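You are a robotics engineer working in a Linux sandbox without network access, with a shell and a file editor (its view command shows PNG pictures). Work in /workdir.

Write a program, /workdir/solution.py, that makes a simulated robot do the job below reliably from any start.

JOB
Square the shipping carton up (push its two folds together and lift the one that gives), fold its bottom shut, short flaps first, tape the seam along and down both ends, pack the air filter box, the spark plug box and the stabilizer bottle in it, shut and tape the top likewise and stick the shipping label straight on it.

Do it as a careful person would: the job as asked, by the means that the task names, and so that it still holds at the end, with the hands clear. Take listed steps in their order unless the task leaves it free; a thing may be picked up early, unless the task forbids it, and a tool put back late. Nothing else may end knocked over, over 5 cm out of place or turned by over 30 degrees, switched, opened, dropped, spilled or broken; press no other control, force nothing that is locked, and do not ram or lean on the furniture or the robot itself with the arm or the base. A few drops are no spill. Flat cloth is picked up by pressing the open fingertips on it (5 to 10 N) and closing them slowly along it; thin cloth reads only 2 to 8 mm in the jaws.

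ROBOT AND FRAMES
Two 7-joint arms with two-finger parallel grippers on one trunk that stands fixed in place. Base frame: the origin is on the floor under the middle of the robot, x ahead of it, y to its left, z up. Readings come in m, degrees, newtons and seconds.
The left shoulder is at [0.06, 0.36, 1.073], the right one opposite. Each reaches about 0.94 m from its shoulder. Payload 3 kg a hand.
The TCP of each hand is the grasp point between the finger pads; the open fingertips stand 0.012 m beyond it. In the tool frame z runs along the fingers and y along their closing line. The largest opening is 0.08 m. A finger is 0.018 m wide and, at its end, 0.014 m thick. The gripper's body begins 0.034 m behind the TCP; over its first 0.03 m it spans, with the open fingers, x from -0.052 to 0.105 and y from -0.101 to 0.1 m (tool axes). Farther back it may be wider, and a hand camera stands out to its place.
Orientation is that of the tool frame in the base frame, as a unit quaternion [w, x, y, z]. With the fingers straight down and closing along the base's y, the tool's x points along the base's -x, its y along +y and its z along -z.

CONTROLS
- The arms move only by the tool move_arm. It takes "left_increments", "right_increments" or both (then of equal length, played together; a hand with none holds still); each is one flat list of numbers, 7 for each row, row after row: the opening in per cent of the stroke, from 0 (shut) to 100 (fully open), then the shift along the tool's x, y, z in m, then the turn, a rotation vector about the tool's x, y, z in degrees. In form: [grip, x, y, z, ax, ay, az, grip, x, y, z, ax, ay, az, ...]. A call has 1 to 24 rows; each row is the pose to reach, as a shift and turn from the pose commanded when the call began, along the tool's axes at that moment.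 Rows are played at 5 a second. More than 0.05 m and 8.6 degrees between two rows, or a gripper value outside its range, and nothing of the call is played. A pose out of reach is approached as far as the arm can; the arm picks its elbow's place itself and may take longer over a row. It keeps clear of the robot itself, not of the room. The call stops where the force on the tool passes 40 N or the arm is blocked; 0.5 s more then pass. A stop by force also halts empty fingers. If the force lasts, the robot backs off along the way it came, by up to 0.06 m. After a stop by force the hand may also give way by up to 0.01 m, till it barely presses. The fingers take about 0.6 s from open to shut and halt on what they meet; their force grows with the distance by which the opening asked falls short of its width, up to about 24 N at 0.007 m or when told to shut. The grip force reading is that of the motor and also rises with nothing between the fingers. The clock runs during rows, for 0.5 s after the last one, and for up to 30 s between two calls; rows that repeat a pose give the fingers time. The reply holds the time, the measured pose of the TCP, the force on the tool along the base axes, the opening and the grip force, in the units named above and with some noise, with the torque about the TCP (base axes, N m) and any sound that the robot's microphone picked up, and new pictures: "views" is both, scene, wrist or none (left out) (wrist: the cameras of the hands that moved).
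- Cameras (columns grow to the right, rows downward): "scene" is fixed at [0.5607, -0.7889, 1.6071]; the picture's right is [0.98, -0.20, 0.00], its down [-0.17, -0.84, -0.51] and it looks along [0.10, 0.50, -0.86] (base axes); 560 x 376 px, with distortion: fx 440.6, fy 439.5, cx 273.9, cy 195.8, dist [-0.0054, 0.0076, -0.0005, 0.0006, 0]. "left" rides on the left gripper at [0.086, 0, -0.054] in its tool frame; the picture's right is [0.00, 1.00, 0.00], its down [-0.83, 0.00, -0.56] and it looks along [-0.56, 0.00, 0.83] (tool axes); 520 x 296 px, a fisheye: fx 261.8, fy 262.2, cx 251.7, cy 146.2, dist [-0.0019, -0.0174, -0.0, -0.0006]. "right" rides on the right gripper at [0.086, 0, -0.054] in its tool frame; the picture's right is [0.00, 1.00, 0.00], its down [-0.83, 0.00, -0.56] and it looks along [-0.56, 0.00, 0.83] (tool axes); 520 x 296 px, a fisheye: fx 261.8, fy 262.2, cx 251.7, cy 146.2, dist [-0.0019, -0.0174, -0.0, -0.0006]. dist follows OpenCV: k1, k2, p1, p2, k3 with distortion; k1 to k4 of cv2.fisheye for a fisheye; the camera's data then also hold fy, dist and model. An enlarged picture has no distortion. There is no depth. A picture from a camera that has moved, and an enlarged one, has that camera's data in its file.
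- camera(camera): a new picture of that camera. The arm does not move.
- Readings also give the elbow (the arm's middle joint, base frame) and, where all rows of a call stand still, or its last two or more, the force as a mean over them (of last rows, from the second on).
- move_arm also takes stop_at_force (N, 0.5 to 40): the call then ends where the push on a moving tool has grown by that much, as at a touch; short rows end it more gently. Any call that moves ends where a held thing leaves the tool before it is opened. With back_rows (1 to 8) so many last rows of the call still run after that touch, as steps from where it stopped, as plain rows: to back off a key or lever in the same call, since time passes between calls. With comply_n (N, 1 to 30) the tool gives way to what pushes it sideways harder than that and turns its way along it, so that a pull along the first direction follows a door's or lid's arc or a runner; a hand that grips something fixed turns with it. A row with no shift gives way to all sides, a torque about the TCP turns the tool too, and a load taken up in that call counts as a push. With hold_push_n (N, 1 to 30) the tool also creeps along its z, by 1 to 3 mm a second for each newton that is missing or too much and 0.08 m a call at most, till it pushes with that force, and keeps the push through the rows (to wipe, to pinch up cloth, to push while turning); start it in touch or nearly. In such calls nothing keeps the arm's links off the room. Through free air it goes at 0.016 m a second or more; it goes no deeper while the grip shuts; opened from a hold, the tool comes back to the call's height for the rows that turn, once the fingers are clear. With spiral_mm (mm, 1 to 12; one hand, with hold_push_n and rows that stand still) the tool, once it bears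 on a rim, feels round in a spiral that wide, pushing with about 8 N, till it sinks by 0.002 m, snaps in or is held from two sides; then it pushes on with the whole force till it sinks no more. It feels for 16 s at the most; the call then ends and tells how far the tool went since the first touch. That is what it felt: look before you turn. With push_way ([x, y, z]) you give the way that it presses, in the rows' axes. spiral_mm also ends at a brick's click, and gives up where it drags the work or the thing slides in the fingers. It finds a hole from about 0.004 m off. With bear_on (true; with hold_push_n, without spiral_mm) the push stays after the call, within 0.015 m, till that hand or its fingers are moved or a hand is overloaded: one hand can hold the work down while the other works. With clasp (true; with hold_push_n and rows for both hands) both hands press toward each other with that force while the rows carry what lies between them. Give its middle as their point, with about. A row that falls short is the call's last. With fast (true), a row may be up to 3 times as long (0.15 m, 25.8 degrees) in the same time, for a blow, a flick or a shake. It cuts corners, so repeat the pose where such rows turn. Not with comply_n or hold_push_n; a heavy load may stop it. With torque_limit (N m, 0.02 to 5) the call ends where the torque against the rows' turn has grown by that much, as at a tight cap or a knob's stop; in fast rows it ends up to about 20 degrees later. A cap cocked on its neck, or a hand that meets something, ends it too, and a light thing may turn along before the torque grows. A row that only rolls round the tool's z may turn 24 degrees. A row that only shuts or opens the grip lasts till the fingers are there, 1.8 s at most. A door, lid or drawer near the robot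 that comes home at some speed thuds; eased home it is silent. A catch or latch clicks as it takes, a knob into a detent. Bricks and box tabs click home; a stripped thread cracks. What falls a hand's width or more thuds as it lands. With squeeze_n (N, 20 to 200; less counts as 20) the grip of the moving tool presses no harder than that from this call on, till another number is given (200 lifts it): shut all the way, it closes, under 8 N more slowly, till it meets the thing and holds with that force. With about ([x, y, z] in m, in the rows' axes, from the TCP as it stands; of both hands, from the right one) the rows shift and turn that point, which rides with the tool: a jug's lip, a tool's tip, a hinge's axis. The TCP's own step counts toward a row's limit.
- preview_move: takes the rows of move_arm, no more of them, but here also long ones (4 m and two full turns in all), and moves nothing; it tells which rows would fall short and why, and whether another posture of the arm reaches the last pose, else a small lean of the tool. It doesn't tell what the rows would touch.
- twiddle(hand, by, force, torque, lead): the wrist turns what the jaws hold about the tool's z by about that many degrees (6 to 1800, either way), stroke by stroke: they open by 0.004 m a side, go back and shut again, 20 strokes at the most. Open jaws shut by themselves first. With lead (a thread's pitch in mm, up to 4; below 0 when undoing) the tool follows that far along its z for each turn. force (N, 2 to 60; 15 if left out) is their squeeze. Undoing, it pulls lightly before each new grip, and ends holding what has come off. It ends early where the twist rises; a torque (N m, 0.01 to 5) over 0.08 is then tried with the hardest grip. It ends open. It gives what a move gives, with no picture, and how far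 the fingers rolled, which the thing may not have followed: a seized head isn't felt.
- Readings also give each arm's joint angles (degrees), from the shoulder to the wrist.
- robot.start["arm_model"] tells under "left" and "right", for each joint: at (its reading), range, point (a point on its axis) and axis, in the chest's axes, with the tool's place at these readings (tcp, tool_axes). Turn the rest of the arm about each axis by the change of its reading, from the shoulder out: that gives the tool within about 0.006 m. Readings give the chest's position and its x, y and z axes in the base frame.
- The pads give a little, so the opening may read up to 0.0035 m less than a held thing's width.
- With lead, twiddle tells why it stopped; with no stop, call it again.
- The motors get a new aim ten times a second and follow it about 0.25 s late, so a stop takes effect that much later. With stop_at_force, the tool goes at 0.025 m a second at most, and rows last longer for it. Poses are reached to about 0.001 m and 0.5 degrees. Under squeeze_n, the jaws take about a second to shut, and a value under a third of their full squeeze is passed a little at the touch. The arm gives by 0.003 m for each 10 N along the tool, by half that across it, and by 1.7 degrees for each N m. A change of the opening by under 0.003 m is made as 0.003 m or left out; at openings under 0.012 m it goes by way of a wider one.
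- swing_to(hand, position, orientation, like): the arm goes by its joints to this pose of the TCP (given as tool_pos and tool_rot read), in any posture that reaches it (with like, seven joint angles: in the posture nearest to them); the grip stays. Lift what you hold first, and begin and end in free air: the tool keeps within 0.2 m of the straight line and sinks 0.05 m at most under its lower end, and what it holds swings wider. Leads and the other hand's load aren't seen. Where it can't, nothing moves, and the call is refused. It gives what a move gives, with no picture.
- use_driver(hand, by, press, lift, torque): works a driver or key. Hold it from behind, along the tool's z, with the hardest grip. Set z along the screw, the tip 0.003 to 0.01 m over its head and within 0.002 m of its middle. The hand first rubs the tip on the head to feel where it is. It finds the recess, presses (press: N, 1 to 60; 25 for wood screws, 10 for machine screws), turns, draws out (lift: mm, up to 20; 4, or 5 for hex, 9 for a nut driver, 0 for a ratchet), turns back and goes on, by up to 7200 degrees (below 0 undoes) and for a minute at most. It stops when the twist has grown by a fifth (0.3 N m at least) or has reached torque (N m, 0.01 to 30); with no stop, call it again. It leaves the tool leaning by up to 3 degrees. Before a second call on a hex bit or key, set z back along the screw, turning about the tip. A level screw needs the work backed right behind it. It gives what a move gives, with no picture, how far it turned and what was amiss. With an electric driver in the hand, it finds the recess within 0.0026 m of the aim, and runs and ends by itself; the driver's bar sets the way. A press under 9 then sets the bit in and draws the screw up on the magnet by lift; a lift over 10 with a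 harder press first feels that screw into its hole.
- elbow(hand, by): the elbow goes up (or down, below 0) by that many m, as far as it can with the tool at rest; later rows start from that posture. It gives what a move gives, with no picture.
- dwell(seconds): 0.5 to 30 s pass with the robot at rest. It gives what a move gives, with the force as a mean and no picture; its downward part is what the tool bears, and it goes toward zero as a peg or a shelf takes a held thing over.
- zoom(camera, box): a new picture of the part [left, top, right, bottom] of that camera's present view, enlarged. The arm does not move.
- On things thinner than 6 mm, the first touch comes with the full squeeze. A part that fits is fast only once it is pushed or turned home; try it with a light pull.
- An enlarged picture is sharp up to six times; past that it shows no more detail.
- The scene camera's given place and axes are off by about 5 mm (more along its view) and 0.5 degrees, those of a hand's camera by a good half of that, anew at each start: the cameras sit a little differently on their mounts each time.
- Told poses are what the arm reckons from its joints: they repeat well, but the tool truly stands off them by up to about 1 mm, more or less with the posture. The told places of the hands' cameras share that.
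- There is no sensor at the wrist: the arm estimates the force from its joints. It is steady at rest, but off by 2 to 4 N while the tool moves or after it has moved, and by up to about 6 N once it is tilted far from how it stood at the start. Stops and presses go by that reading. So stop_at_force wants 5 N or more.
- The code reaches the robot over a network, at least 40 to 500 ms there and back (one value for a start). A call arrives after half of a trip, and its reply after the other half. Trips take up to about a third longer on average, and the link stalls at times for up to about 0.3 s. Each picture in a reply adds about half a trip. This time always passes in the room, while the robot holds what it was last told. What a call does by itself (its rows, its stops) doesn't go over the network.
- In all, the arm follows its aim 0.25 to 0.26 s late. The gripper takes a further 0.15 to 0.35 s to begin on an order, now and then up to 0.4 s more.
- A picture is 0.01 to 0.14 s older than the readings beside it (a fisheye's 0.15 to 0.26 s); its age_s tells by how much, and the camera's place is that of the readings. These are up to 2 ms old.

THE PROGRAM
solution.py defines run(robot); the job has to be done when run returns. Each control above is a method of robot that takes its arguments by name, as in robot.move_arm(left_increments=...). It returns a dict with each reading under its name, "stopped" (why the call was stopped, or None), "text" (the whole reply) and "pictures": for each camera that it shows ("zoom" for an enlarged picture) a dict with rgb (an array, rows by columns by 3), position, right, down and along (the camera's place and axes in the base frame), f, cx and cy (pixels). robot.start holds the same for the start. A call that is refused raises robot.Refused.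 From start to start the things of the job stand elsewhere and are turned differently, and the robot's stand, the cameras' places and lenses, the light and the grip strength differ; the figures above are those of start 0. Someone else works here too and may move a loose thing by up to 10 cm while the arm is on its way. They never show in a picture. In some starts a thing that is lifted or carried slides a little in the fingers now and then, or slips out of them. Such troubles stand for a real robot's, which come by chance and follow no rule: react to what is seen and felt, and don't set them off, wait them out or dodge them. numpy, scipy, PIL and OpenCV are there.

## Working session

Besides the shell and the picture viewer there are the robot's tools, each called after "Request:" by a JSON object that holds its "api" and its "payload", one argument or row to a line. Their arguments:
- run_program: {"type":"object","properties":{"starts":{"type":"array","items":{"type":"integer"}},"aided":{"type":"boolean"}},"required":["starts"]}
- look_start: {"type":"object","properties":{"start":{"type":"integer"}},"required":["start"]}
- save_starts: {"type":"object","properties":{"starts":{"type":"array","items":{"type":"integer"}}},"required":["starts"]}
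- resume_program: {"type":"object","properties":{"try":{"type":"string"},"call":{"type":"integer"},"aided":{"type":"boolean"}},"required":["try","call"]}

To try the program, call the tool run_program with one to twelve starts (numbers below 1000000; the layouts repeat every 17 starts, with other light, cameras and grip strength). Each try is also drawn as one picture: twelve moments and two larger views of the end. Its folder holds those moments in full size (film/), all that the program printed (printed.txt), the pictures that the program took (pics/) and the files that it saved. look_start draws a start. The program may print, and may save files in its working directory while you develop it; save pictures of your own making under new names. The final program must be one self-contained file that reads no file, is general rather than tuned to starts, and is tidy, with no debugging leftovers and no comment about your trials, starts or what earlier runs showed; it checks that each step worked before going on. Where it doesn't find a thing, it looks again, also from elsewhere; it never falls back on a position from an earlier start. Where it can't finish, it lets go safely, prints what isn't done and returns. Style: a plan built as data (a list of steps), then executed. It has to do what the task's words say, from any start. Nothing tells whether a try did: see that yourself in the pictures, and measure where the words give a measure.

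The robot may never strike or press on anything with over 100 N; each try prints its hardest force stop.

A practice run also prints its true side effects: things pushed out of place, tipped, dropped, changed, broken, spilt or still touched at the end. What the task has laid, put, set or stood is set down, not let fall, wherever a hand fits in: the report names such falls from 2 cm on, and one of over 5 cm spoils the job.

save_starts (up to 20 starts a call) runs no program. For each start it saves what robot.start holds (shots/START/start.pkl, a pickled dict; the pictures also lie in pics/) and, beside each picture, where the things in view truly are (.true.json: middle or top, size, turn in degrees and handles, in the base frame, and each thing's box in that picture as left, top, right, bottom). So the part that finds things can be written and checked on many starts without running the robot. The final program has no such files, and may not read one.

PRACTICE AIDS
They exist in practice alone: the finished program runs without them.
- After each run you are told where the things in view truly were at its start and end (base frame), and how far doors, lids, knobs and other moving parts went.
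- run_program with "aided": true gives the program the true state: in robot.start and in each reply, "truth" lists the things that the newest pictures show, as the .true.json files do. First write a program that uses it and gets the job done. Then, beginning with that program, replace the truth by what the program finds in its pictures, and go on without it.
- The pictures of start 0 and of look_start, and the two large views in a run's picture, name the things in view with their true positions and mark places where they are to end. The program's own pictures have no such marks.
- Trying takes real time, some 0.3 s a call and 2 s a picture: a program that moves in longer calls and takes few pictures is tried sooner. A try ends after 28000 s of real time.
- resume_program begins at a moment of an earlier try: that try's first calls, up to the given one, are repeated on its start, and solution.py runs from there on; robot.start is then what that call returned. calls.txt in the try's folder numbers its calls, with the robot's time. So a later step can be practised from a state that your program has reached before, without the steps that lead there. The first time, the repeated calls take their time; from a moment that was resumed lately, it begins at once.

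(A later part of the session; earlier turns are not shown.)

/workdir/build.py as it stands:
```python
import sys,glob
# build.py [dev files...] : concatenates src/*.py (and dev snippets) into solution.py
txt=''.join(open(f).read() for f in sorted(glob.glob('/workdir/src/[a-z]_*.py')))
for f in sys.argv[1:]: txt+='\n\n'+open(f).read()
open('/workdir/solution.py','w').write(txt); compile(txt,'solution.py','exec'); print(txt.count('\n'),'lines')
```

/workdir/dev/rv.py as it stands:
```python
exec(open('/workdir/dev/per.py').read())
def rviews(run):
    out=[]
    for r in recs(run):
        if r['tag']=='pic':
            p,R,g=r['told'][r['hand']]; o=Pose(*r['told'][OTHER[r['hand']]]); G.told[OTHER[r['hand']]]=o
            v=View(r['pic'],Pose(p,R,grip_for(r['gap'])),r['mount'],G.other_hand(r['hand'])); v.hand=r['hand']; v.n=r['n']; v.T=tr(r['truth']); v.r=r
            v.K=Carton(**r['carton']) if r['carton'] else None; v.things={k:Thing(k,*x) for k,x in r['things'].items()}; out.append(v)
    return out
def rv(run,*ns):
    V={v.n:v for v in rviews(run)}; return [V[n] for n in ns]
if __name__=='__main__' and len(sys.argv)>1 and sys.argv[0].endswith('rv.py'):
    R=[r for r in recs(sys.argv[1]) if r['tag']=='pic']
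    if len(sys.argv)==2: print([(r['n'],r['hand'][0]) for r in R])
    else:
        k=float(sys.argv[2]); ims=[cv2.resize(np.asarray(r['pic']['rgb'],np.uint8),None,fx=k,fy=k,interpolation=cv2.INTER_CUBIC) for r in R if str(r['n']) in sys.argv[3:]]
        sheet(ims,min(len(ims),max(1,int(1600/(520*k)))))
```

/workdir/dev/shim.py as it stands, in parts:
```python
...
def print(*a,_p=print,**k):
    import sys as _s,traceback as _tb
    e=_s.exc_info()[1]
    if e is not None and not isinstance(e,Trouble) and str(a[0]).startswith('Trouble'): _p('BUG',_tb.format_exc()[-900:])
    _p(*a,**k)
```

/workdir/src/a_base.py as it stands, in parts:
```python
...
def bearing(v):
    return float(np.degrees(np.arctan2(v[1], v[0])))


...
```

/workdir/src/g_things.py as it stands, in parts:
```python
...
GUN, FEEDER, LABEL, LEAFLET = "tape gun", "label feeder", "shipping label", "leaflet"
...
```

```bash
cd /workdir && cat src/d_carton.py; cat src/g_things.py
```

```text
# ---------------------------------------------------------------- the carton

CARD = 0.0033
HALF = np.array([0.11, 0.075, 0.0505])
OUTER = HALF + [CARD, CARD, 0.0017]
FLAP, TAPE = 0.076, 0.048
HINGE, CREASE = (0.0445, HALF[2]), (0.047, HALF[2])  # short and long flaps: inner edge and middle of the fold
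TUBE = HALF[2] + FLAP
FLOOR = TABLE + 2 * CARD
SHORT, LONG = (0, 1), (2, 3)


class Carton:
    """The carton.

    Its axes are a along it, n across it and u toward the end that is being worked on.  `flaps`
    and `far_flaps` hold the angles at that end and at the other one, for the sides -a, +a, -n
    and +n: 0 in line with the wall, 90 shut, below 0 bent outward.  `skew` is the angle between
    its walls: about 0 folded flat, 90 square.
    """

    def __init__(self, c, M, flaps=(0, 0, 0, 0), far_flaps=(0, 0, 0, 0), skew=90):
        self.c, self.M, self.skew = np.array(c, float), M, skew
        self.flaps, self.far_flaps = np.array(flaps, float), np.array(far_flaps, float)
        self.a, self.n, self.u = M.T
        self.pose, self.yaw = Pose(self.c, M), bearing(self.a)

    def changed(self, **changes):
        return Carton(**{**dict(c=self.c, M=self.M, flaps=self.flaps, far_flaps=self.far_flaps, skew=self.skew),
                         **changes})

    def posed(self, c, M):
        """The same carton resting on the table over c."""
        below = OUTER[2] if (self.far_flaps if M[2, 2] > 0 else self.flaps).min() > 80 else TUBE
        height = np.abs(M[2]) @ [OUTER[0], HALF[1] * cos_sin(self.skew)[1] + CARD, below]
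        return self.changed(c=at_height(c, TABLE + height), M=M)

    def moved(self, dx, dy, turn):
        return self.changed(c=self.c + [dx, dy, 0], M=level(turn) @ self.M)

    def folded(self, which, angles):
        flaps = self.flaps.copy()
        flaps[list(which)] = angles
        return self.changed(flaps=flaps)

    def reversed(self):
        """The same carton, with its other end as the one to work on."""
        order = [0, 1, 3, 2]
        return Carton(self.c, self.M * [1, -1, -1], self.far_flaps[order], self.flaps[order], 180 - self.skew)

    def outward(self, k):
        return (blend(self.a, self.n, self.skew - 90), self.n)[k // 2] * (-1, 1)[k % 2]

    def wall(self, k):
        """The middle of a wall's inner face."""
        return self.c + HALF[k // 2] * (self.a, blend(self.a, self.n, self.skew))[k // 2] * (-1, 1)[k % 2]

    def flap(self, k, angle=None, end=1):
        """Middle of the hinge, direction from it to the free edge, and the outer face's normal."""
        if angle is None:
            angle = (self.flaps if end > 0 else self.far_flaps)[k]
        out, up = self.outward(k), end * self.u
        return self.wall(k) + HINGE[k // 2] * up, blend(up, -out, angle), blend(out, up, angle)

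    def flap_panel(self, k, angle=None, end=1):
        _, along, normal = self.flap(k, angle, end)
        crease = self.wall(k) + CARD / 2 * self.outward(k) + CREASE[k // 2] * end * self.u
        return block(crease + along * FLAP / 2, frame(along, normal), FLAP / 2, CARD / 2, HALF[1 - k // 2] - 0.003)

    def solids(self):
        """Boxes for the four walls, the four flaps, the four far flaps and, if the flaps are shut, the tape on them."""
        walls = [block(self.wall(k) + CARD / 2 * self.outward(k), frame(self.u, self.outward(k)),
                       CREASE[k // 2], CARD / 2, HALF[1 - k // 2]) for k in range(4)]
        tape = [block(self.c + OUTER[2] * self.u, self.M, OUTER[0], TAPE / 2, 0.0002)] if self.is_shut() else []
        return walls + [self.flap_panel(k, end=end) for end in (1, -1) for k in range(4)] + tape

    def is_shut(self):
        return self.flaps.min() >= 90

    def bulk(self):
        """Boxes to steer round."""
        return self.solids() + ([Box(self.c, self.M, HALF)] if self.skew > 80 else [])


def lying(c, yaw, skew):
    """The carton on its -n wall, its bottom flaps toward the robot at a yaw of -90."""
    return Carton(c, frame(heading(yaw), Z), skew=skew).posed(c, frame(heading(yaw), Z))


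# ---------------------------------------------------------------- the things on the table

UPRIGHT = np.eye(3)
ON_EDGE, ON_END = frame(X, Z), frame(Z, Y)
AIR_FILTER, SPARK_PLUG, BOTTLE = GOODS = "air filter box", "spark plug box", "stabilizer bottle"
GUN, FEEDER, LABEL, LEAFLET = "tape gun", "label feeder", "shipping label", "leaflet"
LEAFLET_SLOPE = blend(X, Z, 62)
FARTHEST = 0.97  # beyond this x stands the leaflet, with pictures of the things on it
ROLLER, HANDLE = np.array([0.143, -0.053, 0.0]), 0.022  # the gun's roller, from its middle, and its handle's width
LIKELY, CERTAIN = 0.7, 1.15  # likenesses of a thing to what the pictures show

# solids, of which the first has the colour; stances as (axes, height); yaws to try;
# how far the thing's middle may lie from a spot of its colour
Kind = namedtuple("Kind", "solids paint stances yaws span", defaults=[0.03])


def white(r, g, b):
    return (b > 1.3) & (b > 0.78 * r)


def orange(r, g, b):
    return (b < 0.33 * r) & (g < 0.72 * r)


KINDS = {
    AIR_FILTER: Kind([block(0 * X, UPRIGHT, 0.0575, 0.027, 0.016)], lambda r, g, b: b > 1.7 * r,
                     [(UPRIGHT, 0.016), (ON_EDGE, 0.027), (ON_END, 0.0575)], (0, 45, 90, 135)),
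    SPARK_PLUG: Kind([block(0 * X, UPRIGHT, 0.045, 0.013, 0.013)], lambda r, g, b: (b < 0.42 * g) & (g > 0.72 * r),
                     [(UPRIGHT, 0.013), (ON_END, 0.045)], (0, 45, 90, 135)),
    BOTTLE: Kind([drum(-0.015 * Z, UPRIGHT, 0.021, 0.0245), drum(0.032 * Z, UPRIGHT, 0.0125, 0.0075)],
                 lambda r, g, b: (g > 1.3 * r) & (g > 1.2 * b),
                 [(UPRIGHT, 0.0395), (ON_END, 0.021)], range(0, 360, 45)),
    GUN: Kind([Box(np.array([-0.09, -0.0155, 0]), frame(Y, Z), np.array([0.012, 0.018, 0.063]), True),
               drum([0.036, 0.01, 0.0245], UPRIGHT, 0.038, 0.0005), drum([0.036, 0.01, -0.001], UPRIGHT, 0.0535, 0.025),
               drum(ROLLER, UPRIGHT, 0.0123, 0.026), block([0.015, -0.0055, -0.028], UPRIGHT, 0.053, 0.0285, 0.0008)],
              lambda r, g, b: (r > 2.1 * g) & (r > 2 * b) & (b > 0.6 * g),
              [(UPRIGHT, 0.029), (rot(Y, -3.8) @ frame(X, -Y), 0.027), (rot(Y, -6.5) @ ON_EDGE, 0.046),
               (rot(Y, -20.5) @ frame(X, -Z), 0.05)], (0, 45, -45, 90, -90, 135, -135, 180), 0.11),
    FEEDER: Kind([block(0 * X, UPRIGHT, 0.057, 0.038, 0.0002), block([0.026, 0, -0.038], UPRIGHT, 0.059, 0.06, 0.037)],
                 white, [(UPRIGHT, 0.075)], (-45, 0, 45)),
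    LABEL: Kind([block(0 * X, UPRIGHT, 0.057, 0.038, 0.0002)], white, [(UPRIGHT, 0)], (0, 45, 90, 135)),
    LEAFLET: Kind([block(0 * X, frame(LEAFLET_SLOPE, Y), 0.1485, 0.21, 0.0005)], white,
                  [(UPRIGHT, 0.1485 * LEAFLET_SLOPE[2])], (0,), (0.12, 0.2))}


class Thing:
    """A rigid thing of a known kind, with its middle c and its axes M."""

    def __init__(self, name, c, M):
        self.name, self.c, self.M = name, np.array(c, float), M
        self.kind, self.pose = KINDS[name], Pose(self.c, M)

    def moved(self, dx, dy, turn):
        return Thing(self.name, self.c + [dx, dy, 0], level(turn) @ self.M)

    def is_upright(self):
        return self.M[2, 2] > 0.99

    def solids(self):
        return [s._replace(c=self.c + self.M @ s.c, R=self.M @ s.R) for s in self.kind.solids]

    def body(self):
        return max(self.solids(), key=lambda solid: solid.half.prod())

    def skin(self):
        return np.vstack([skin(solid) for solid in self.solids()])

    def rim(self):
        return np.vstack([rim(solid) for solid in self.solids()])

    def likeness(self, views):
        """How well the pictures bear the thing out, by its outline and its colour: about 1.4 at best."""
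        solids = self.solids()
        share, count = agreement(views, solids, 0.004)
        contrast, pixels = np.array([view.stands_out(solids[0], self.kind.paint) for view in views]).T
        return share * count / (count + 10) + contrast @ np.sqrt(pixels) / (np.sqrt(pixels).sum() + 1e-9)


def snapped(views, thing, spacing=0.004):
    """The thing shifted and turned a little, till it lies on the pictures' edges."""
    return thing.moved(*fit(views, lambda v: thing.moved(*v).solids(), [0, 0, 0], [0.01, 0.01, 6], spacing))


def best_of(matches):
    return max(matches, key=lambda match: match[0])


def find(name, views, places, base=TABLE):
    """The best match for a thing near any of the places, and its likeness; off the table, only in its usual stance."""
    kind, matches = KINDS[name], [(0, None)]
    stances = kind.stances if base == TABLE else kind.stances[:1]
    size = np.ptp(Thing(name, 0 * X, UPRIGHT).skin(), axis=0).max()
    turns = np.linspace(-22.5, 22.5, int(size / 0.016) + 2)
    for (M, height), yaw, place in itertools.product(stances, kind.yaws, places):
        near = [view for view in views if view.sees(place + 0.02 * np.array([X, -X, Y, -Y])).sum() > 1]
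        near = sorted(near, key=lambda view: np.linalg.norm(view.p - place))[:3]
        thing = Thing(name, at_height(place, base + height), level(yaw) @ M)
        if not near or (name == BOTTLE and M is UPRIGHT and yaw) or (name == GUN and best_of(matches)[0] > CERTAIN):
            continue
        for shift in scan(near, thing.solids(), thing.c, kind.span, turns, 1 + (size > 0.2), 0.005, size / 20):
            match = snapped(near, thing.moved(*shift))
            matches.append((match.likeness(near), match))
    return best_of(matches)


def coloured_places(name, views, base=TABLE):
    """The places within the arms' reach that show a thing's colour."""
    kind, places = KINDS[name], []
    for view in views:
        for spot in view.spots(kind.paint, base + kind.stances[0][1]):
            if 0.5 < spot[0] < FARTHEST and -1.0 < spot[1] < 0.35 and all(np.linalg.norm(spot - place) > 0.03 for place in places):
                places.append(spot)
    return places


def table_front(views):
    """The x of the table's front edge."""
    edge = block([0.54, -0.25, TABLE], UPRIGHT, 0.0002, 0.45, 0.0002)
    return edge.c[0] + scan(views, [edge], edge.c, (0.1, 0), np.arange(-5, 5.1, 0.5), 1, 0.003)[0][0]


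def right_wall(views):
    """The wall at the table's right end, where the wood's warm colour gives way to grey."""
    ys = np.arange(-0.7, -1.12, -0.004)
    grid, warmth = np.array(list(itertools.product(np.arange(0.62, 0.9, 0.01), ys, [TABLE]))), []
    for view in views:
        r, _, b = view.lookup(view.rgb, view.project(grid)).T
        warmth.append(np.ma.array((r - b) / (r + b + 10), mask=~view.sees(grid)).reshape(-1, len(ys)))
    profile = np.ma.median(np.ma.vstack(warmth), 0)
    end = ys[np.argmax(profile < profile.min() + 0.11)]
    return block([0.6, min(end, -0.8) - 0.105, 1.0], UPRIGHT, 1.0, 0.1, 1.0)


def flap_angle(views, carton, k):
    """The angle at which the pictures show a flap; of two that they bear out alike, the one nearer to what is thought."""
    solids, scores = carton.solids(), {}
    for angle in range(-75, 103 if k in SHORT else 88, 3):
        solids[4 + k] = carton.flap_panel(k, angle)
        scores[angle] = (sum((view.support(*view.outline(solids, 0.008, [4 + k])[2:]) - CHANCE).sum() for view in views)
                         - 0.25 * min(abs(angle - carton.flaps[k]), 50))
    return max(scores, key=scores.get)


def fitted_carton(views, carton):
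    """The carton as the pictures show it, if it is nearly as given, and how well they bear it out."""
    def varied(v):
        changed = carton.moved(*v[:3]).changed(skew=carton.skew + v[3], flaps=carton.flaps + flaps_free * v[4:])
        return changed.posed(changed.c, changed.M)

    flaps_free = carton.u[2] > 0.9 and not carton.is_shut()
    for flap_spread in (6, 4) if flaps_free else (4,):
        carton = varied(fit(views, lambda v: varied(v).solids(), np.zeros(8), [0.01, 0.01, 5, 4] + [flap_spread] * 4))
        if flap_spread == 6:
            for k in LONG + SHORT:
                if k in LONG or carton.flaps[2:].min() < 25:
                    carton = carton.folded([k], flap_angle(views, carton, k))
    share, count = agreement(views, carton.solids())
    return share * count / (count + 20), carton


def find_carton(views, guesses, span, turn):
    """The best match for the carton, in one of the guessed states and within a span and a turn of it."""
    return best_of(fitted_carton(views, guess.moved(*shift)) for guess in guesses
                   for shift in scan(views, guess.solids(), guess.c, span, np.arange(-turn, turn + 1, 2.5), 2))


def is_taped(views, carton):
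    """Whether the pictures show the tape's colour all along the seam: less blue in it than in the card beside it."""
    def blueness(view, across):
        line = [carton.c + OUTER[2] * Z + along * carton.a + across * carton.n for along in np.linspace(-0.1, 0.1, 21)]
        r, _, b = view.lookup(cv2.GaussianBlur(view.rgb, (0, 0), 0.8), view.project(np.array(line))).T
        return b / (r + 1)

    return np.any([np.maximum(blueness(view, -0.01), blueness(view, 0.01))
                   < 0.75 * np.median([blueness(view, -0.05), blueness(view, 0.05)]) for view in views], 0).mean() > 0.9
```

```bash
cd /workdir && awk '/== /{s=$4} s>=14' runs/094_start44/log.txt | cut -c1-170 | head -30; python3 dev/rv.py 094_start44 2>&1 | tr -d "'(" | tr ')' '\n' | awk -F, '$2>290 && $2<380{printf "%s%s", $2,$3}'
```

```text
[308 832s] == 14 pack the air filter box  cpu107
[308 832s]    take left air filter box
[310 838s]    confirm True 1.26 moved[ 0.3 -1.1  0. ] air filter box c[0.8046 0.1055 0.756 ] yaw30
[314 847s]    taken gap 52.5 18.8
[317 854s]    STOP stopped in row 5 (left hand): the force on the tool changed by as much as was asked; the commanded pose now lies on the row's line, as far along as the
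[373 978s]    TROUBLE the air filter box is not to be seen
[373 978s]    TROUBLE the air filter box cannot be taken up
[373 978s]    recover
[430 1104s]    TROUBLE the air filter box is not to be seen
[433 1113s]    swing left [ 30.   1.   5. 117.   6.  51. -28.] -> [ 60.   2. -24. 117.   7.  51. -28.]
[484 1222s]    TROUBLE the air filter box is not to be seen
[484 1222s]    look [0.75] 0.75 1 c[ 0.6597 -0.2102  0.7922] a[ 1. -0.  0.] yaw-0.0 u[0. 0. 1.] skew92 fl[-45. -48. -48. -47.] 
[484 1222s]    take left air filter box
[486 1231s]    swing left [   5.   25.   25.   82.  -11.   75. -145.] -> [   6.   25.   24.   82.  -10.   75. -145.]
[488 1234s]    confirm False 0.25 moved[0. 0. 0.] air filter box c[0.7871 0.0431 0.756 ] yaw4
[488 1234s]    TROUBLE the air filter box is not where it was
[488 1234s]    recover
[540 1345s]    TROUBLE the air filter box is not to be seen
[552 1367s]    sought  air filter box c[0.7783 0.0335 0.767 ] yaw162
[552 1367s]    look [0.76] 0.76 1 c[ 0.6598 -0.2103  0.7922] a[ 1. -0.  0.] yaw-0.1 u[0. 0. 1.] skew92 fl[-45. -48. -48. -47.] 
[552 1367s]    take right air filter box
[555 1377s]    confirm False 0.46 moved[0. 0. 0.] air filter box c[0.7783 0.0335 0.767 ] yaw162
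[555 1377s]    TROUBLE the air filter box is not where it was
[555 1377s]    recover
[564 1396s]    sought  air filter box c[0.7786 0.0338 0.767 ] yaw162
[568 1404s]    look [0.75] 0.75 1 c[ 0.6598 -0.2105  0.7922] a[ 1. -0.  0.] yaw-0.1 u[0. 0. 1.] skew92 fl[-45. -48. -48. -47.] 
[568 1404s]    take right air filter box
[571 1415s]    confirm False 0.51 moved[0. 0. 0.] air filter box c[0.7786 0.0338 0.767 ] yaw162
[571 1415s]    TROUBLE the air filter box is not where it was
[571 1415s]    recover
 297 l 298 r 307 l 308 r 310 l 320 l 322 l 324 l 326 l 328 l 330 l 333 l 335 l 337 l 340 r 342 r 344 l 347 l 350 r 352 r 354 l 357 l 359 r 361 r 363 r 365 r 367 r 369 r 371 r 373 r 379 l
```

```bash
cd /workdir && awk '/== /{s=$4} s>=23' runs/094_start48/log.txt | cut -c1-170 | head -14; awk '$1>=424 && $1<=443' runs/094_start48/trace.txt | cut -c1-115 | sed -E 's/  +/ /g'
```

```text
[423 1172s] == 23 lay the label on the top  cpu78
[427 1180s]    sought  label feeder c[0.864  0.0333 0.815 ] yaw-18
[440 1233s]    swing left [ 31.   4.   5. 114.   6.  51. -27.] -> [ 29.   4.   7. 114.   6.  52. -27.]
[442 1233s]    look [0.59] 0.59 1 c[ 0.6563 -0.2198  0.7922] a[1.   0.06 0.  ] yaw3.2 u[0. 0. 1.] skew90 fl[90. 90. 90. 90.] 
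[442 1233s]    TROUBLE the label is not on the carton
[442 1233s]    recover
[446 1240s]    look [0.58] 0.58 1 c[ 0.6559 -0.2197  0.7922] a[1.   0.06 0.  ] yaw3.4 u[0. 0. 1.] skew92 fl[90. 90. 90. 90.] 
[450 1245s]    look [0.58] 0.58 1 c[ 0.6554 -0.2197  0.7922] a[1.   0.06 0.  ] yaw3.4 u[0. 0. 1.] skew93 fl[90. 90. 90. 90.] 
[511 1375s]    TROUBLE the label feeder is not to be seen
[511 1375s]    recover
[517 1388s]    look [0.56] 0.56 1 c[ 0.6551 -0.2197  0.7922] a[1.   0.06 0.  ] yaw3.3 u[0. 0. 1.] skew93 fl[90. 90. 90. 90.] 
[577 1515s]    TROUBLE the label feeder is not to be seen
[577 1515s]    recover
[585 1532s]    look [0.56] 0.56 1 c[ 0.655  -0.2195  0.7922] a[1.   0.06 0.  ] yaw3.4 u[0. 0. 1.] skew93 fl[90. 90. 90. 90.] 
424 1176.0 move | l [0.7757 0.1274 1.0295] F[ 1 1 -2] g79.9/0 q[ 20 40 -3 66 3 72 -31] | r [ 0.6728 -0.5372 
425 1176.0 came | l [0.7757 0.1274 1.0295] F[ 1 1 -2] g79.9/0 q[ 20 40 -3 66 3 72 -31] | r [ 0.6728 -0.5372 
426 1179.8 move | l [0.7345 0.0269 1.0298] F[ 0 -1 0] g79.9/0 q[32 40 -9 66 5 72 27] | r [ 0.6726 -0.5372 1.03 
427 1179.8 came | l [0.7345 0.0269 1.0298] F[ 0 -1 0] g79.9/0 q[32 40 -9 66 5 72 27] | r [ 0.6726 -0.5372 1.03 
428 1186.7 move | l [0.7552 0.0481 0.9624] F[4 0 1] g32.4/0 q[ 13 34 11 100 -31 15 -117] | r [ 0.6726 -0.5
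429 1193.3 move | l [0.7706 0.0643 0.8232] F[3 1 0] g32.4/0 q[ -7 58 34 86 -151 20 -144] | r [ 0.6727 -0.5
430 1196.6 move | l [0.8203 0.0482 0.8241] F[2 0 1] g32.4/0 q[ 0 66 28 68 -140 12 -154] | r [ 0.6726 -0.5
431 1199.8 move | l [0.8207 0.048 0.833 ] F[3 0 1] g0.3/35 q[ 0 64 27 69 -138 12 -155] | r [ 0.6726 -0.5
432 1205.1 move | l [0.7236 0.08 0.9244] F[3 0 0] g0.3/35 q[ -11 38 35 102 -145 18 -142] | r [ 0.6726 -0.5
433 1208.2 move | l [ 0.6477 -0.1854 0.9446] F[2 0 1] g0.3/35 q[ 22 49 37 84 -104 56 -160] | r [ 0.6727 -
434 1213.9 move | l [ 0.6282 -0.1861 0.8666] F[3 1 1] g0.3/34 q[ 20 57 40 82 -95 53 -166] | r [ 0.6728 -
435 1215.9 move | l [ 0.6304 -0.1861 0.869 ] F[3 0 1] g8.9/0 q[ 20 57 40 82 -95 53 -167] | r [ 0.6728 -0
436 1218.6 move | l [ 0.5923 -0.1867 0.8827] F[2 0 1] g7.0/0 q[ 19 52 41 89 -94 55 -163] | r [ 0.6728 -0
437 1223.0 move | l [ 0.5677 -0.0867 0.9973] F[2 0 0] g79.9/0 q[ -8 31 57 109 -56 44 -75] | r [ 0.6729 -0.5375 
438 1227.1 move | l [ 0.5463 -0.0053 1.0911] F[ 2 -1 0] g79.9/0 q[-28 9 67 114 -5 51 -20] | r [ 0.6728 -0.53
439 1230.2 move | l [ 0.5462 -0.0053 1.0911] F[1 1 0] g79.9/0 q[-28 9 67 114 -5 51 -20] | r [ 0.5454 -0.4384 
440 1233.0 swin | l [ 0.5454 -0.0053 1.0908] F[ 2 1 -1] g79.9/0 q[ 29 4 7 114 6 52 -27] | r [ 0.5456 -0.43
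441 1233.0 came | l [ 0.5454 -0.0053 1.0908] F[ 2 1 -1] g79.9/0 q[ 29 4 7 114 6 52 -27] | r [ 0.5456 -0.43
442 1233.0 came | l [ 0.5454 -0.0053 1.0908] F[ 2 1 -1] g79.9/0 q[ 29 4 7 114 6 52 -27] | r [ 0.5456 -0.43
443 1237.5 move | l [ 0.5317 -0.003 1.0903] F[3 1 0] g79.9/0 q[ 30 2 7 117 6 50 -26] | r [ 0.5456 -0.4384 
```

```bash
cd /workdir && python3 dev/rv.py 094_start44 1 307 310 320 322 324 326; cp v/a.png v/b.png;  awk '$1>=308 && $1<=320' runs/094_start44/trace.txt | cut -c1-100 | sed -E 's/  +/ /g'; python3 dev/rv.py 094_start48 1.5 427 441 442 445; python3 - <<'E'
exec(open('/workdir/dev/rv.py').read().split("if __name__")[0])
for v in rv('094_start44',307,310,320): print(v.n, v.things.get(FEEDER).c, bearing(v.things[FEEDER].M[:,0]))
E
grep -i "feeder" runs/094_start44/log.txt | head -5 | cut -c1-150
```

```text
308 831.7 came | l [0.5358 0.0061 1.0907] F[-1 -1 0] g80.0/0 q[ 27 1 9 117 6 50 -28] | r [ 0
309 838.3 move | l [0.8053 0.1056 0.8433] F[-1 1 0] g80.0/0 q[ 13 51 7 83 -17 26 -117] 
310 838.3 came | l [0.8053 0.1056 0.8433] F[-1 1 0] g80.0/0 q[ 13 51 7 83 -17 26 -117] 
311 840.1 move | l [0.8058 0.1046 0.7985] F[-2 0 1] g80.0/0 q[ 14 56 6 80 -18 23 -116] 
312 842.0 move | l [0.8056 0.1049 0.7735] F[0 2 0] g80.0/0 q[ 14 59 6 78 -18 22 -116] | r
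313 845.1 move | l [0.8061 0.1046 0.7757] F[-2 2 3] g53.1/18 q[ 14 59 5 78 -19 22 -115]
314 846.9 move | l [0.8052 0.1048 0.8334] F[-2 1 -1] g52.5/19 q[ 13 52 7 82 -18 26 -116]
315 851.0 move | l [0.7119 0.0488 0.8037] F[-2 1 1] g52.5/18 q[ 0 50 26 98 -18 18 -161]
316 851.9 move | l [0.712 0.0487 0.7922] F[-2 1 1] g52.5/18 q[ 1 51 25 98 -18 18 -161]
317 853.7 move | l [0.7127 0.0492 0.774 ] F[-1 0 0] g52.5/18 q[ 2 54 24 96 -19 17 -161]
318 856.0 move | l [0.7127 0.0492 0.774 ] F[-1 0 0] g77.4/0 q[ 2 54 24 96 -19 17 -161] 
319 857.8 move | l [0.7122 0.0491 0.8441] F[-3 1 0] g77.4/0 q[ -2 46 28 100 -18 22 -161] 
320 857.8 came | l [0.7122 0.0491 0.8441] F[-3 1 0] g77.4/0 q[ -2 46 28 100 -18 22 -161] 
307 [ 0.849 -0.025  0.815] -0.16849186252350823
310 [ 0.849 -0.025  0.815] -0.16849186252350823
320 [ 0.849 -0.025  0.815] -0.16849186252350823
[16 36s]       label feeder c[ 0.8491 -0.0247  0.815 ] yaw-0
```

View /workdir/v/b.png

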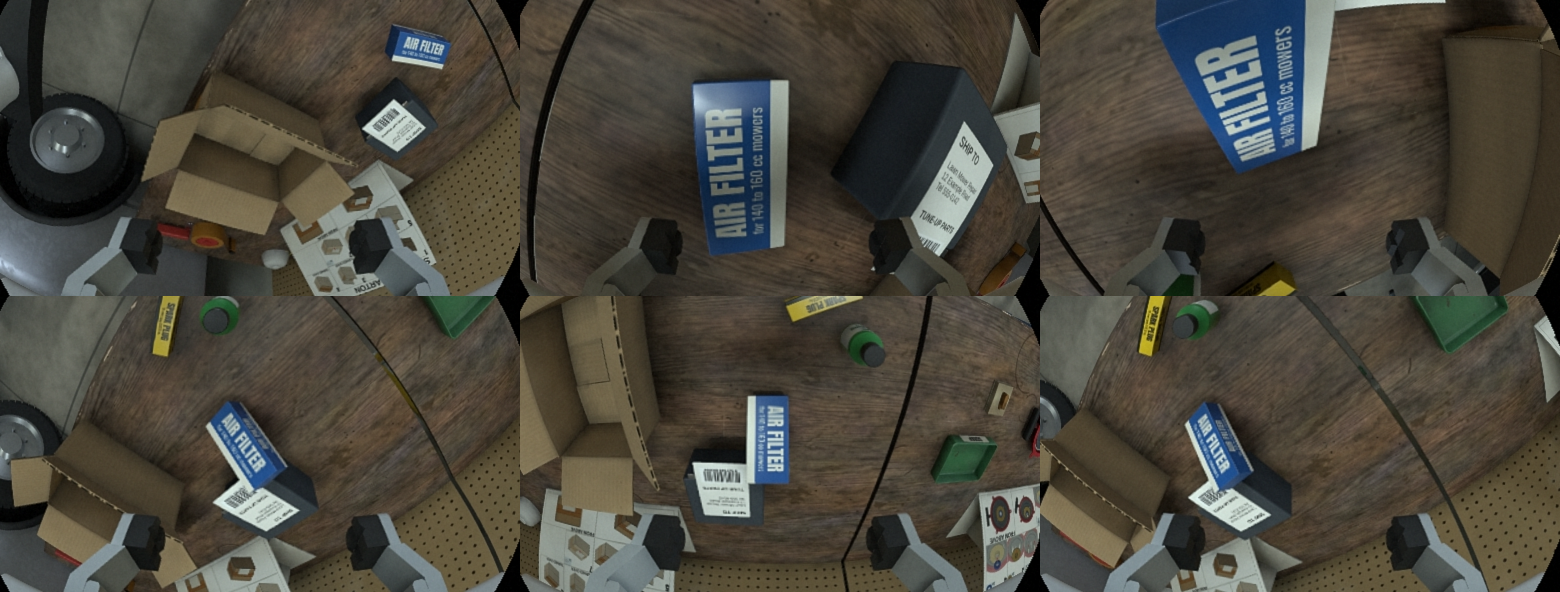

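View /workdir/v/a.png

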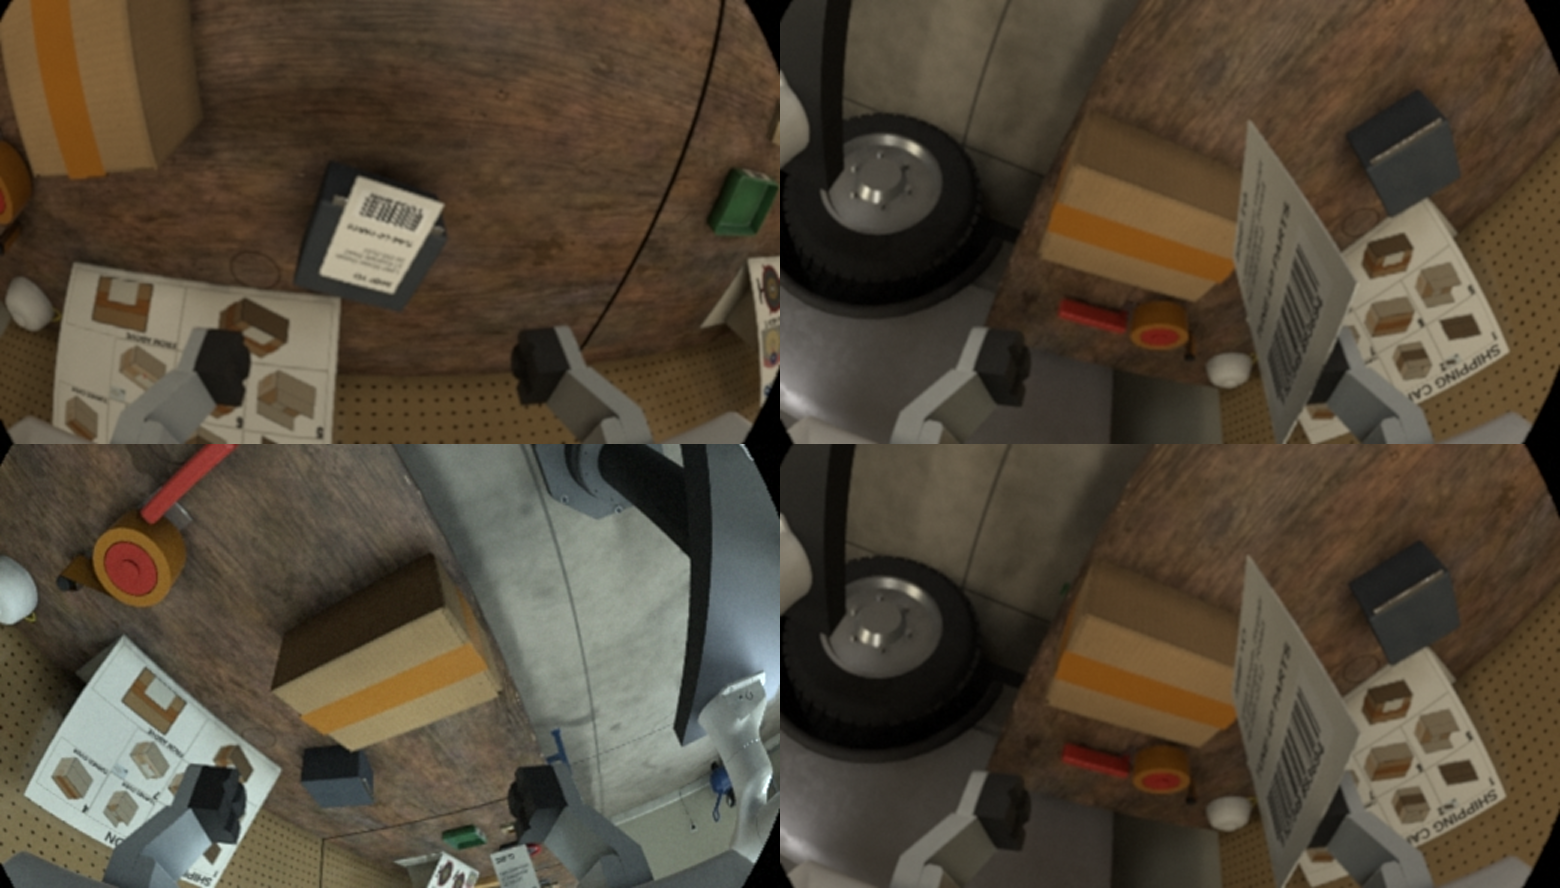

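```bash
cd /workdir && cat mk.py; cat dev/shim.py | head -120; grep -n "== 23" runs/094_start48/printed.txt runs/094_start48/log.txt; sed -n 1,3p runs/094_start48/calls.txt | cut -c1-200; ls dev
```

```text
# mk.py [from RUN STEP] [to STEP] [extra.py ...] : dev build
import sys,glob,pickle,base64,zlib,subprocess
a=sys.argv[1:]; o=''
if a[:1]==['from']:
    d=glob.glob(f'/workdir/runs/{a[1]}*')[0]; raw=open(f'{d}/state{int(a[2]):02d}.pkl','rb').read()
    o+=f"STATE={base64.b64encode(zlib.compress(raw))!r}\n"; print('try',d.split('/')[-1],'call',pickle.loads(raw)['n']); a=a[3:]
if a[:1]==['to']: o+=f'STOP_AT={a[1]}\n'; a=a[2:]
open('/tmp/_st.py','w').write(o); subprocess.run(['python3','build.py','dev/shim.py','/tmp/_st.py',*a])
import pickle as _pk, base64 as _b64, time as _time
np.set_printoptions(precision=4, suppress=True, linewidth=200)
TRUTH={}; FRESH={}; S=dict(n=0,rig=None,pic=None)
def log(*a):
    with open('log.txt','a') as f: print(f"[{S['n']} {S['rig'].reading['clock']:.0f}s]" if S['rig'] else '',*a,file=f)
def record(tag,**kw):
    with open('rec.pkl','ab') as f: f.write(_pk.dumps(dict(tag=tag,n=S['n'],**kw)))
def mm(v): return np.round(np.asarray(v,float)*1000,1)
def cst(k): return dict(c=k.c,M=k.M,flaps=k.flaps,far_flaps=k.far_flaps,skew=k.skew) if k else None
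def tst(d): return {n:(t.c,t.M) for n,t in d.items()}
def _take(r):
    t=r.get('truth')
    if t:
        if isinstance(t,dict): t=t.get('things',[])
        FRESH.clear(); FRESH.update({x['name'].replace('shipping carton ',''):x for x in t}); TRUTH.update(FRESH)
def wrap_method(cls,name):
    old=getattr(cls,name)
    def deco(f): setattr(cls,name,lambda self,*a,**k: f(old,self,*a,**k))
    return deco
@wrap_method(Rig,'call')
def _(old,self,control,**a):
    S['rig']=self; r=old(self,control,**a); S['n']+=1; _take(r)
    for l in r['text'].splitlines():
        if l.startswith('heard'): log('   **',l)
    if r.get('stopped'): log('   STOP',r['stopped'],[self.force(h).round() for h in HANDS])
    if control=='swing_to': log('   swing',a['hand'],np.round(a['like']),'->',self.joints(a['hand']).round())
    if control=='camera': S['pic']=r['pictures'][a['camera']]
    with open('trace.txt','a') as f:
        print(S['n'],f"{self.reading['clock']:.1f}",control[:4],*(f"| {h[0]} {self.pose(h).p.round(4)} F{self.force(h).round().astype(int)} g{self.gap(h)*1000:.1f}/{self.reading[h+'_grasp_force']:.0f} q{self.joints(h).round().astype(int)}" for h in HANDS),file=f)
    return r
def show(g,tag=''):
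    log(tag,*(f" | {h[0]} e{np.round((g.pose(h).p-g.told[h].p)*1000)} {g.miss(h)[1]:.1f} F{g.force(h).round(0)} g{g.gap(h)*1000:.1f} q{g.joints(h).round().astype(int)}" for h in HANDS))
@wrap_method(Bench,'view')
def _(old,self,hand,*a,**k):
    v=old(self,hand,*a,**k); g=self.rig
    record('pic',hand=hand,pic={k:(np.asarray(x) if k=='rgb' else x) for k,x in S['pic'].items()},told={h:(*g.pose(h)[:2],g.told[h].grip) for h in HANDS},gap=g.gap(hand),truth=[dict(t) for t in FRESH.values()],
           mount=self.mounts[hand].copy(),carton=cst(self.carton),things=tst(self.things))
    return v
def carton_error(k):
    W=np.array([s.c for s in k.solids()[:4]]); T=[np.array(FRESH[n]['centre']) for n in ('shipping carton','back wall','left wall','right wall') if n in FRESH]
    o=f"c{k.c.round(4)} a{k.a.round(2)} yaw{k.yaw:.1f} u{k.u.round(1)} skew{k.skew:.0f} fl{k.flaps.round()}"
    if T:
        E=np.array([W[np.linalg.norm(W-t,axis=1).argmin()]-t for t in T]); o+=f" ERR{mm(E.mean(0))} max{mm(np.linalg.norm(E,axis=1).max())}"
        if 'shipping carton' in FRESH: o+=f" tyaw{FRESH['shipping carton']['yaw']} tilt{FRESH['shipping carton']['tilt']}"
    return o+' '+' '.join(f"{''.join(w[0] for w in n.split())}={t['now']:.0f}" for n,t in sorted(FRESH.items()) if 'now' in t)
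def thing_error(t):
    n={GUN:'red tape gun',FEEDER:'shipping label'}.get(t.name,t.name); x=FRESH.get(n)
    return f"{t.name} c{t.c.round(4)} yaw{bearing(t.M[:,0]):.0f}"+(f" ERR{mm(t.c-x['centre'])} tyaw{x['yaw']} tilt{x['tilt']}" if x and 'centre' in x else '')
_fc=fitted_carton
def fitted_carton(views,carton,*a,**k):
    r=_fc(views,carton,*a,**k); S.setdefault('sh',[]).append(round(float(r[0]),2)); return r
@wrap_method(Bench,'look')
def _(old,self,*g,**k):
    record('look',guesses=[cst(x) for x in g]); S['sh']=[]
    try: return old(self,*g,**k)
    finally: log('   look',S['sh'][:1],max(S['sh'],default=0),len(S['sh']),carton_error(self.carton))
@wrap_method(Bench,'seek')
def _(old,self,name,*a,**k):
    n=S['n']; old(self,name,*a,**k)
    if S['n']>n or name in self.doubted: log('   sought','PACKED'*(name in self.packed),thing_error(self.things.get(name) or self.packed[name]))
@wrap_method(Bench,'survey')
def _(old,self):
    old(self); FRESH.update(TRUTH); log('   flat',carton_error(self.carton),'front',round(self.front,3),'wall',round(self.walls[0].c[1]+.105,3)); [log('     ',thing_error(t)) for t in self.things.values()]; log('   mounts',self.mounts)
@wrap_method(Bench,'confirm')
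def _(old,self,name,views,*a,**k):
    before=self.things[name].c; r=old(self,name,views,*a,**k); t=self.things[name]
    log('   confirm',r,f"{t.likeness([v.behind(self.obstacles(name)) for v in views]):.2f} moved{mm(t.c-before)}",thing_error(t)); return r
@wrap_method(Packer,'take')
def _(old,self,hand,name,*a,**k):
    log('   take',hand,name); old(self,hand,name,*a,**k); log('   taken gap',mm(self.rig.gap(hand)),self.rig.reading[hand+'_grasp_force'])
@wrap_method(Packer,'recover')
def _(old,self,*a): log('   recover'); old(self,*a)
_Trouble_init=Trouble.__init__
def _ti(self,*a): _Trouble_init(self,*a); log('   TROUBLE',*a)
Trouble.__init__=_ti
@wrap_method(Packer,'accomplish')
def _(old,self,step):
    i=PLAN.index(step); b=self.bench; S['rig']=self.rig
    log(f'== {i} {step.goal}  cpu{_time.process_time():.0f}')
    st=dict(n=S['n'],i=i,mounts=b.mounts,carton=cst(b.carton),front=b.front,walls=[tuple(w) for w in b.walls],things=tst(b.things),packed=tst(b.packed),told={h:tuple(p) for h,p in self.rig.told.items()},
        places={PLAN.index(s):cst(k) for s,k in self.places.items()},sweeps={PLAN.index(s):None if p is None else np.float32(p) for s,p in self.sweeps.items()},flat=cst(self.flat),fixed=self.fixed,open=cst(self.open_carton),
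        guns=tst(dict(h=self.gun_home,p=self.gun_place)) if self.gun_home else None)
    _pk.dump(st,open(f'state{i:02d}.pkl','wb'))
    if i>=STOP_AT: raise SystemExit
    return old(self,step)
STATE=None; STOP_AT=99
def restored(robot):
    P=Packer(robot); S['rig']=P.rig; _take(robot.start)
    if not STATE: return P,0
    import zlib; st=_pk.loads(zlib.decompress(_b64.b64decode(STATE))); b=P.bench; S['n']=st['n']; K=lambda d: Carton(**d) if d else None
    for h in HANDS: b.mounts[h][:]=st['mounts'][h]; P.rig.told[h]=Pose(*st['told'][h])
    b.carton,b.front,P.open_carton=K(st['carton']),st['front'],K(st['open'])
    b.walls=[Box(*w) for w in st['walls']] if 'walls' in st else [block([0.6,-0.908-0.105,1.0],UPRIGHT,1.0,0.1,1.0)]
    b.things={n:Thing(n,*v) for n,v in st['things'].items()}; b.packed={n:Thing(n,*v) for n,v in st['packed'].items()}
    P.places={PLAN[i]:K(d) for i,d in st['places'].items()}; P.sweeps={PLAN[i]:None if p is None else np.float64(p) for i,p in st['sweeps'].items()}
    P.flat=K(st.get('flat',st['carton'])); P.fixed=st['fixed'][:16] if np.ndim(st['fixed']) else np.inf
    P.gun_home,P.gun_place=[Thing(GUN,*st['guns'][k]) for k in 'hp'] if st.get('guns') else [b.things[GUN]]*2
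    return P,st['i']
def run(robot):
    P,i=restored(robot)
    try: P.work(PLAN[i:])
    except SystemExit: pass

@wrap_method(Packer,'feel')
def _(old,self,*a,**k):
    r=old(self,*a,**k); log('   feel',mm(r[0]),round(r[1],1),'gap',mm(self.rig.gap('right'))); return r

_sg=seen_gun_grasp
def seen_gun_grasp(v,p):
    r=_sg(v,p); g=compose(p,inverse(r)); t=FRESH.get('red tape gun')
    log('   gun slide',mm(r.p-GUN_GRASP.p),'turn',np.degrees(to_vector(r.R@GUN_GRASP.R.T)).round(1),t and (mm(g.p-t['centre']),t['tilt'])); return r

def print(*a,_p=print,**k):
    import sys as _s,traceback as _tb
    e=_s.exc_info()[1]
    if e is not None and not isinstance(e,Trouble) and str(a[0]).startswith('Trouble'): _p('BUG',_tb.format_exc()[-900:])
    _p(*a,**k)
runs/094_start48/log.txt:123:[423 1172s] == 23 lay the label on the top  cpu78
1 2.9 s move_arm
2 5.0 s move_arm
3 5.3 s camera
__pycache__
dbg.py
drop.py
evl.py
geo.py
gunset.py
kin.py
lay.py
layouts.pkl
lg.sh
lib.py
mont.py
off.py
ops.py
ortho.py
per.py
planlib.py
plantest.py
rec.py
recs.py
rv.py
scan.py
shim.py
sub.py
tb.sh
tr.sh
wall.py
```

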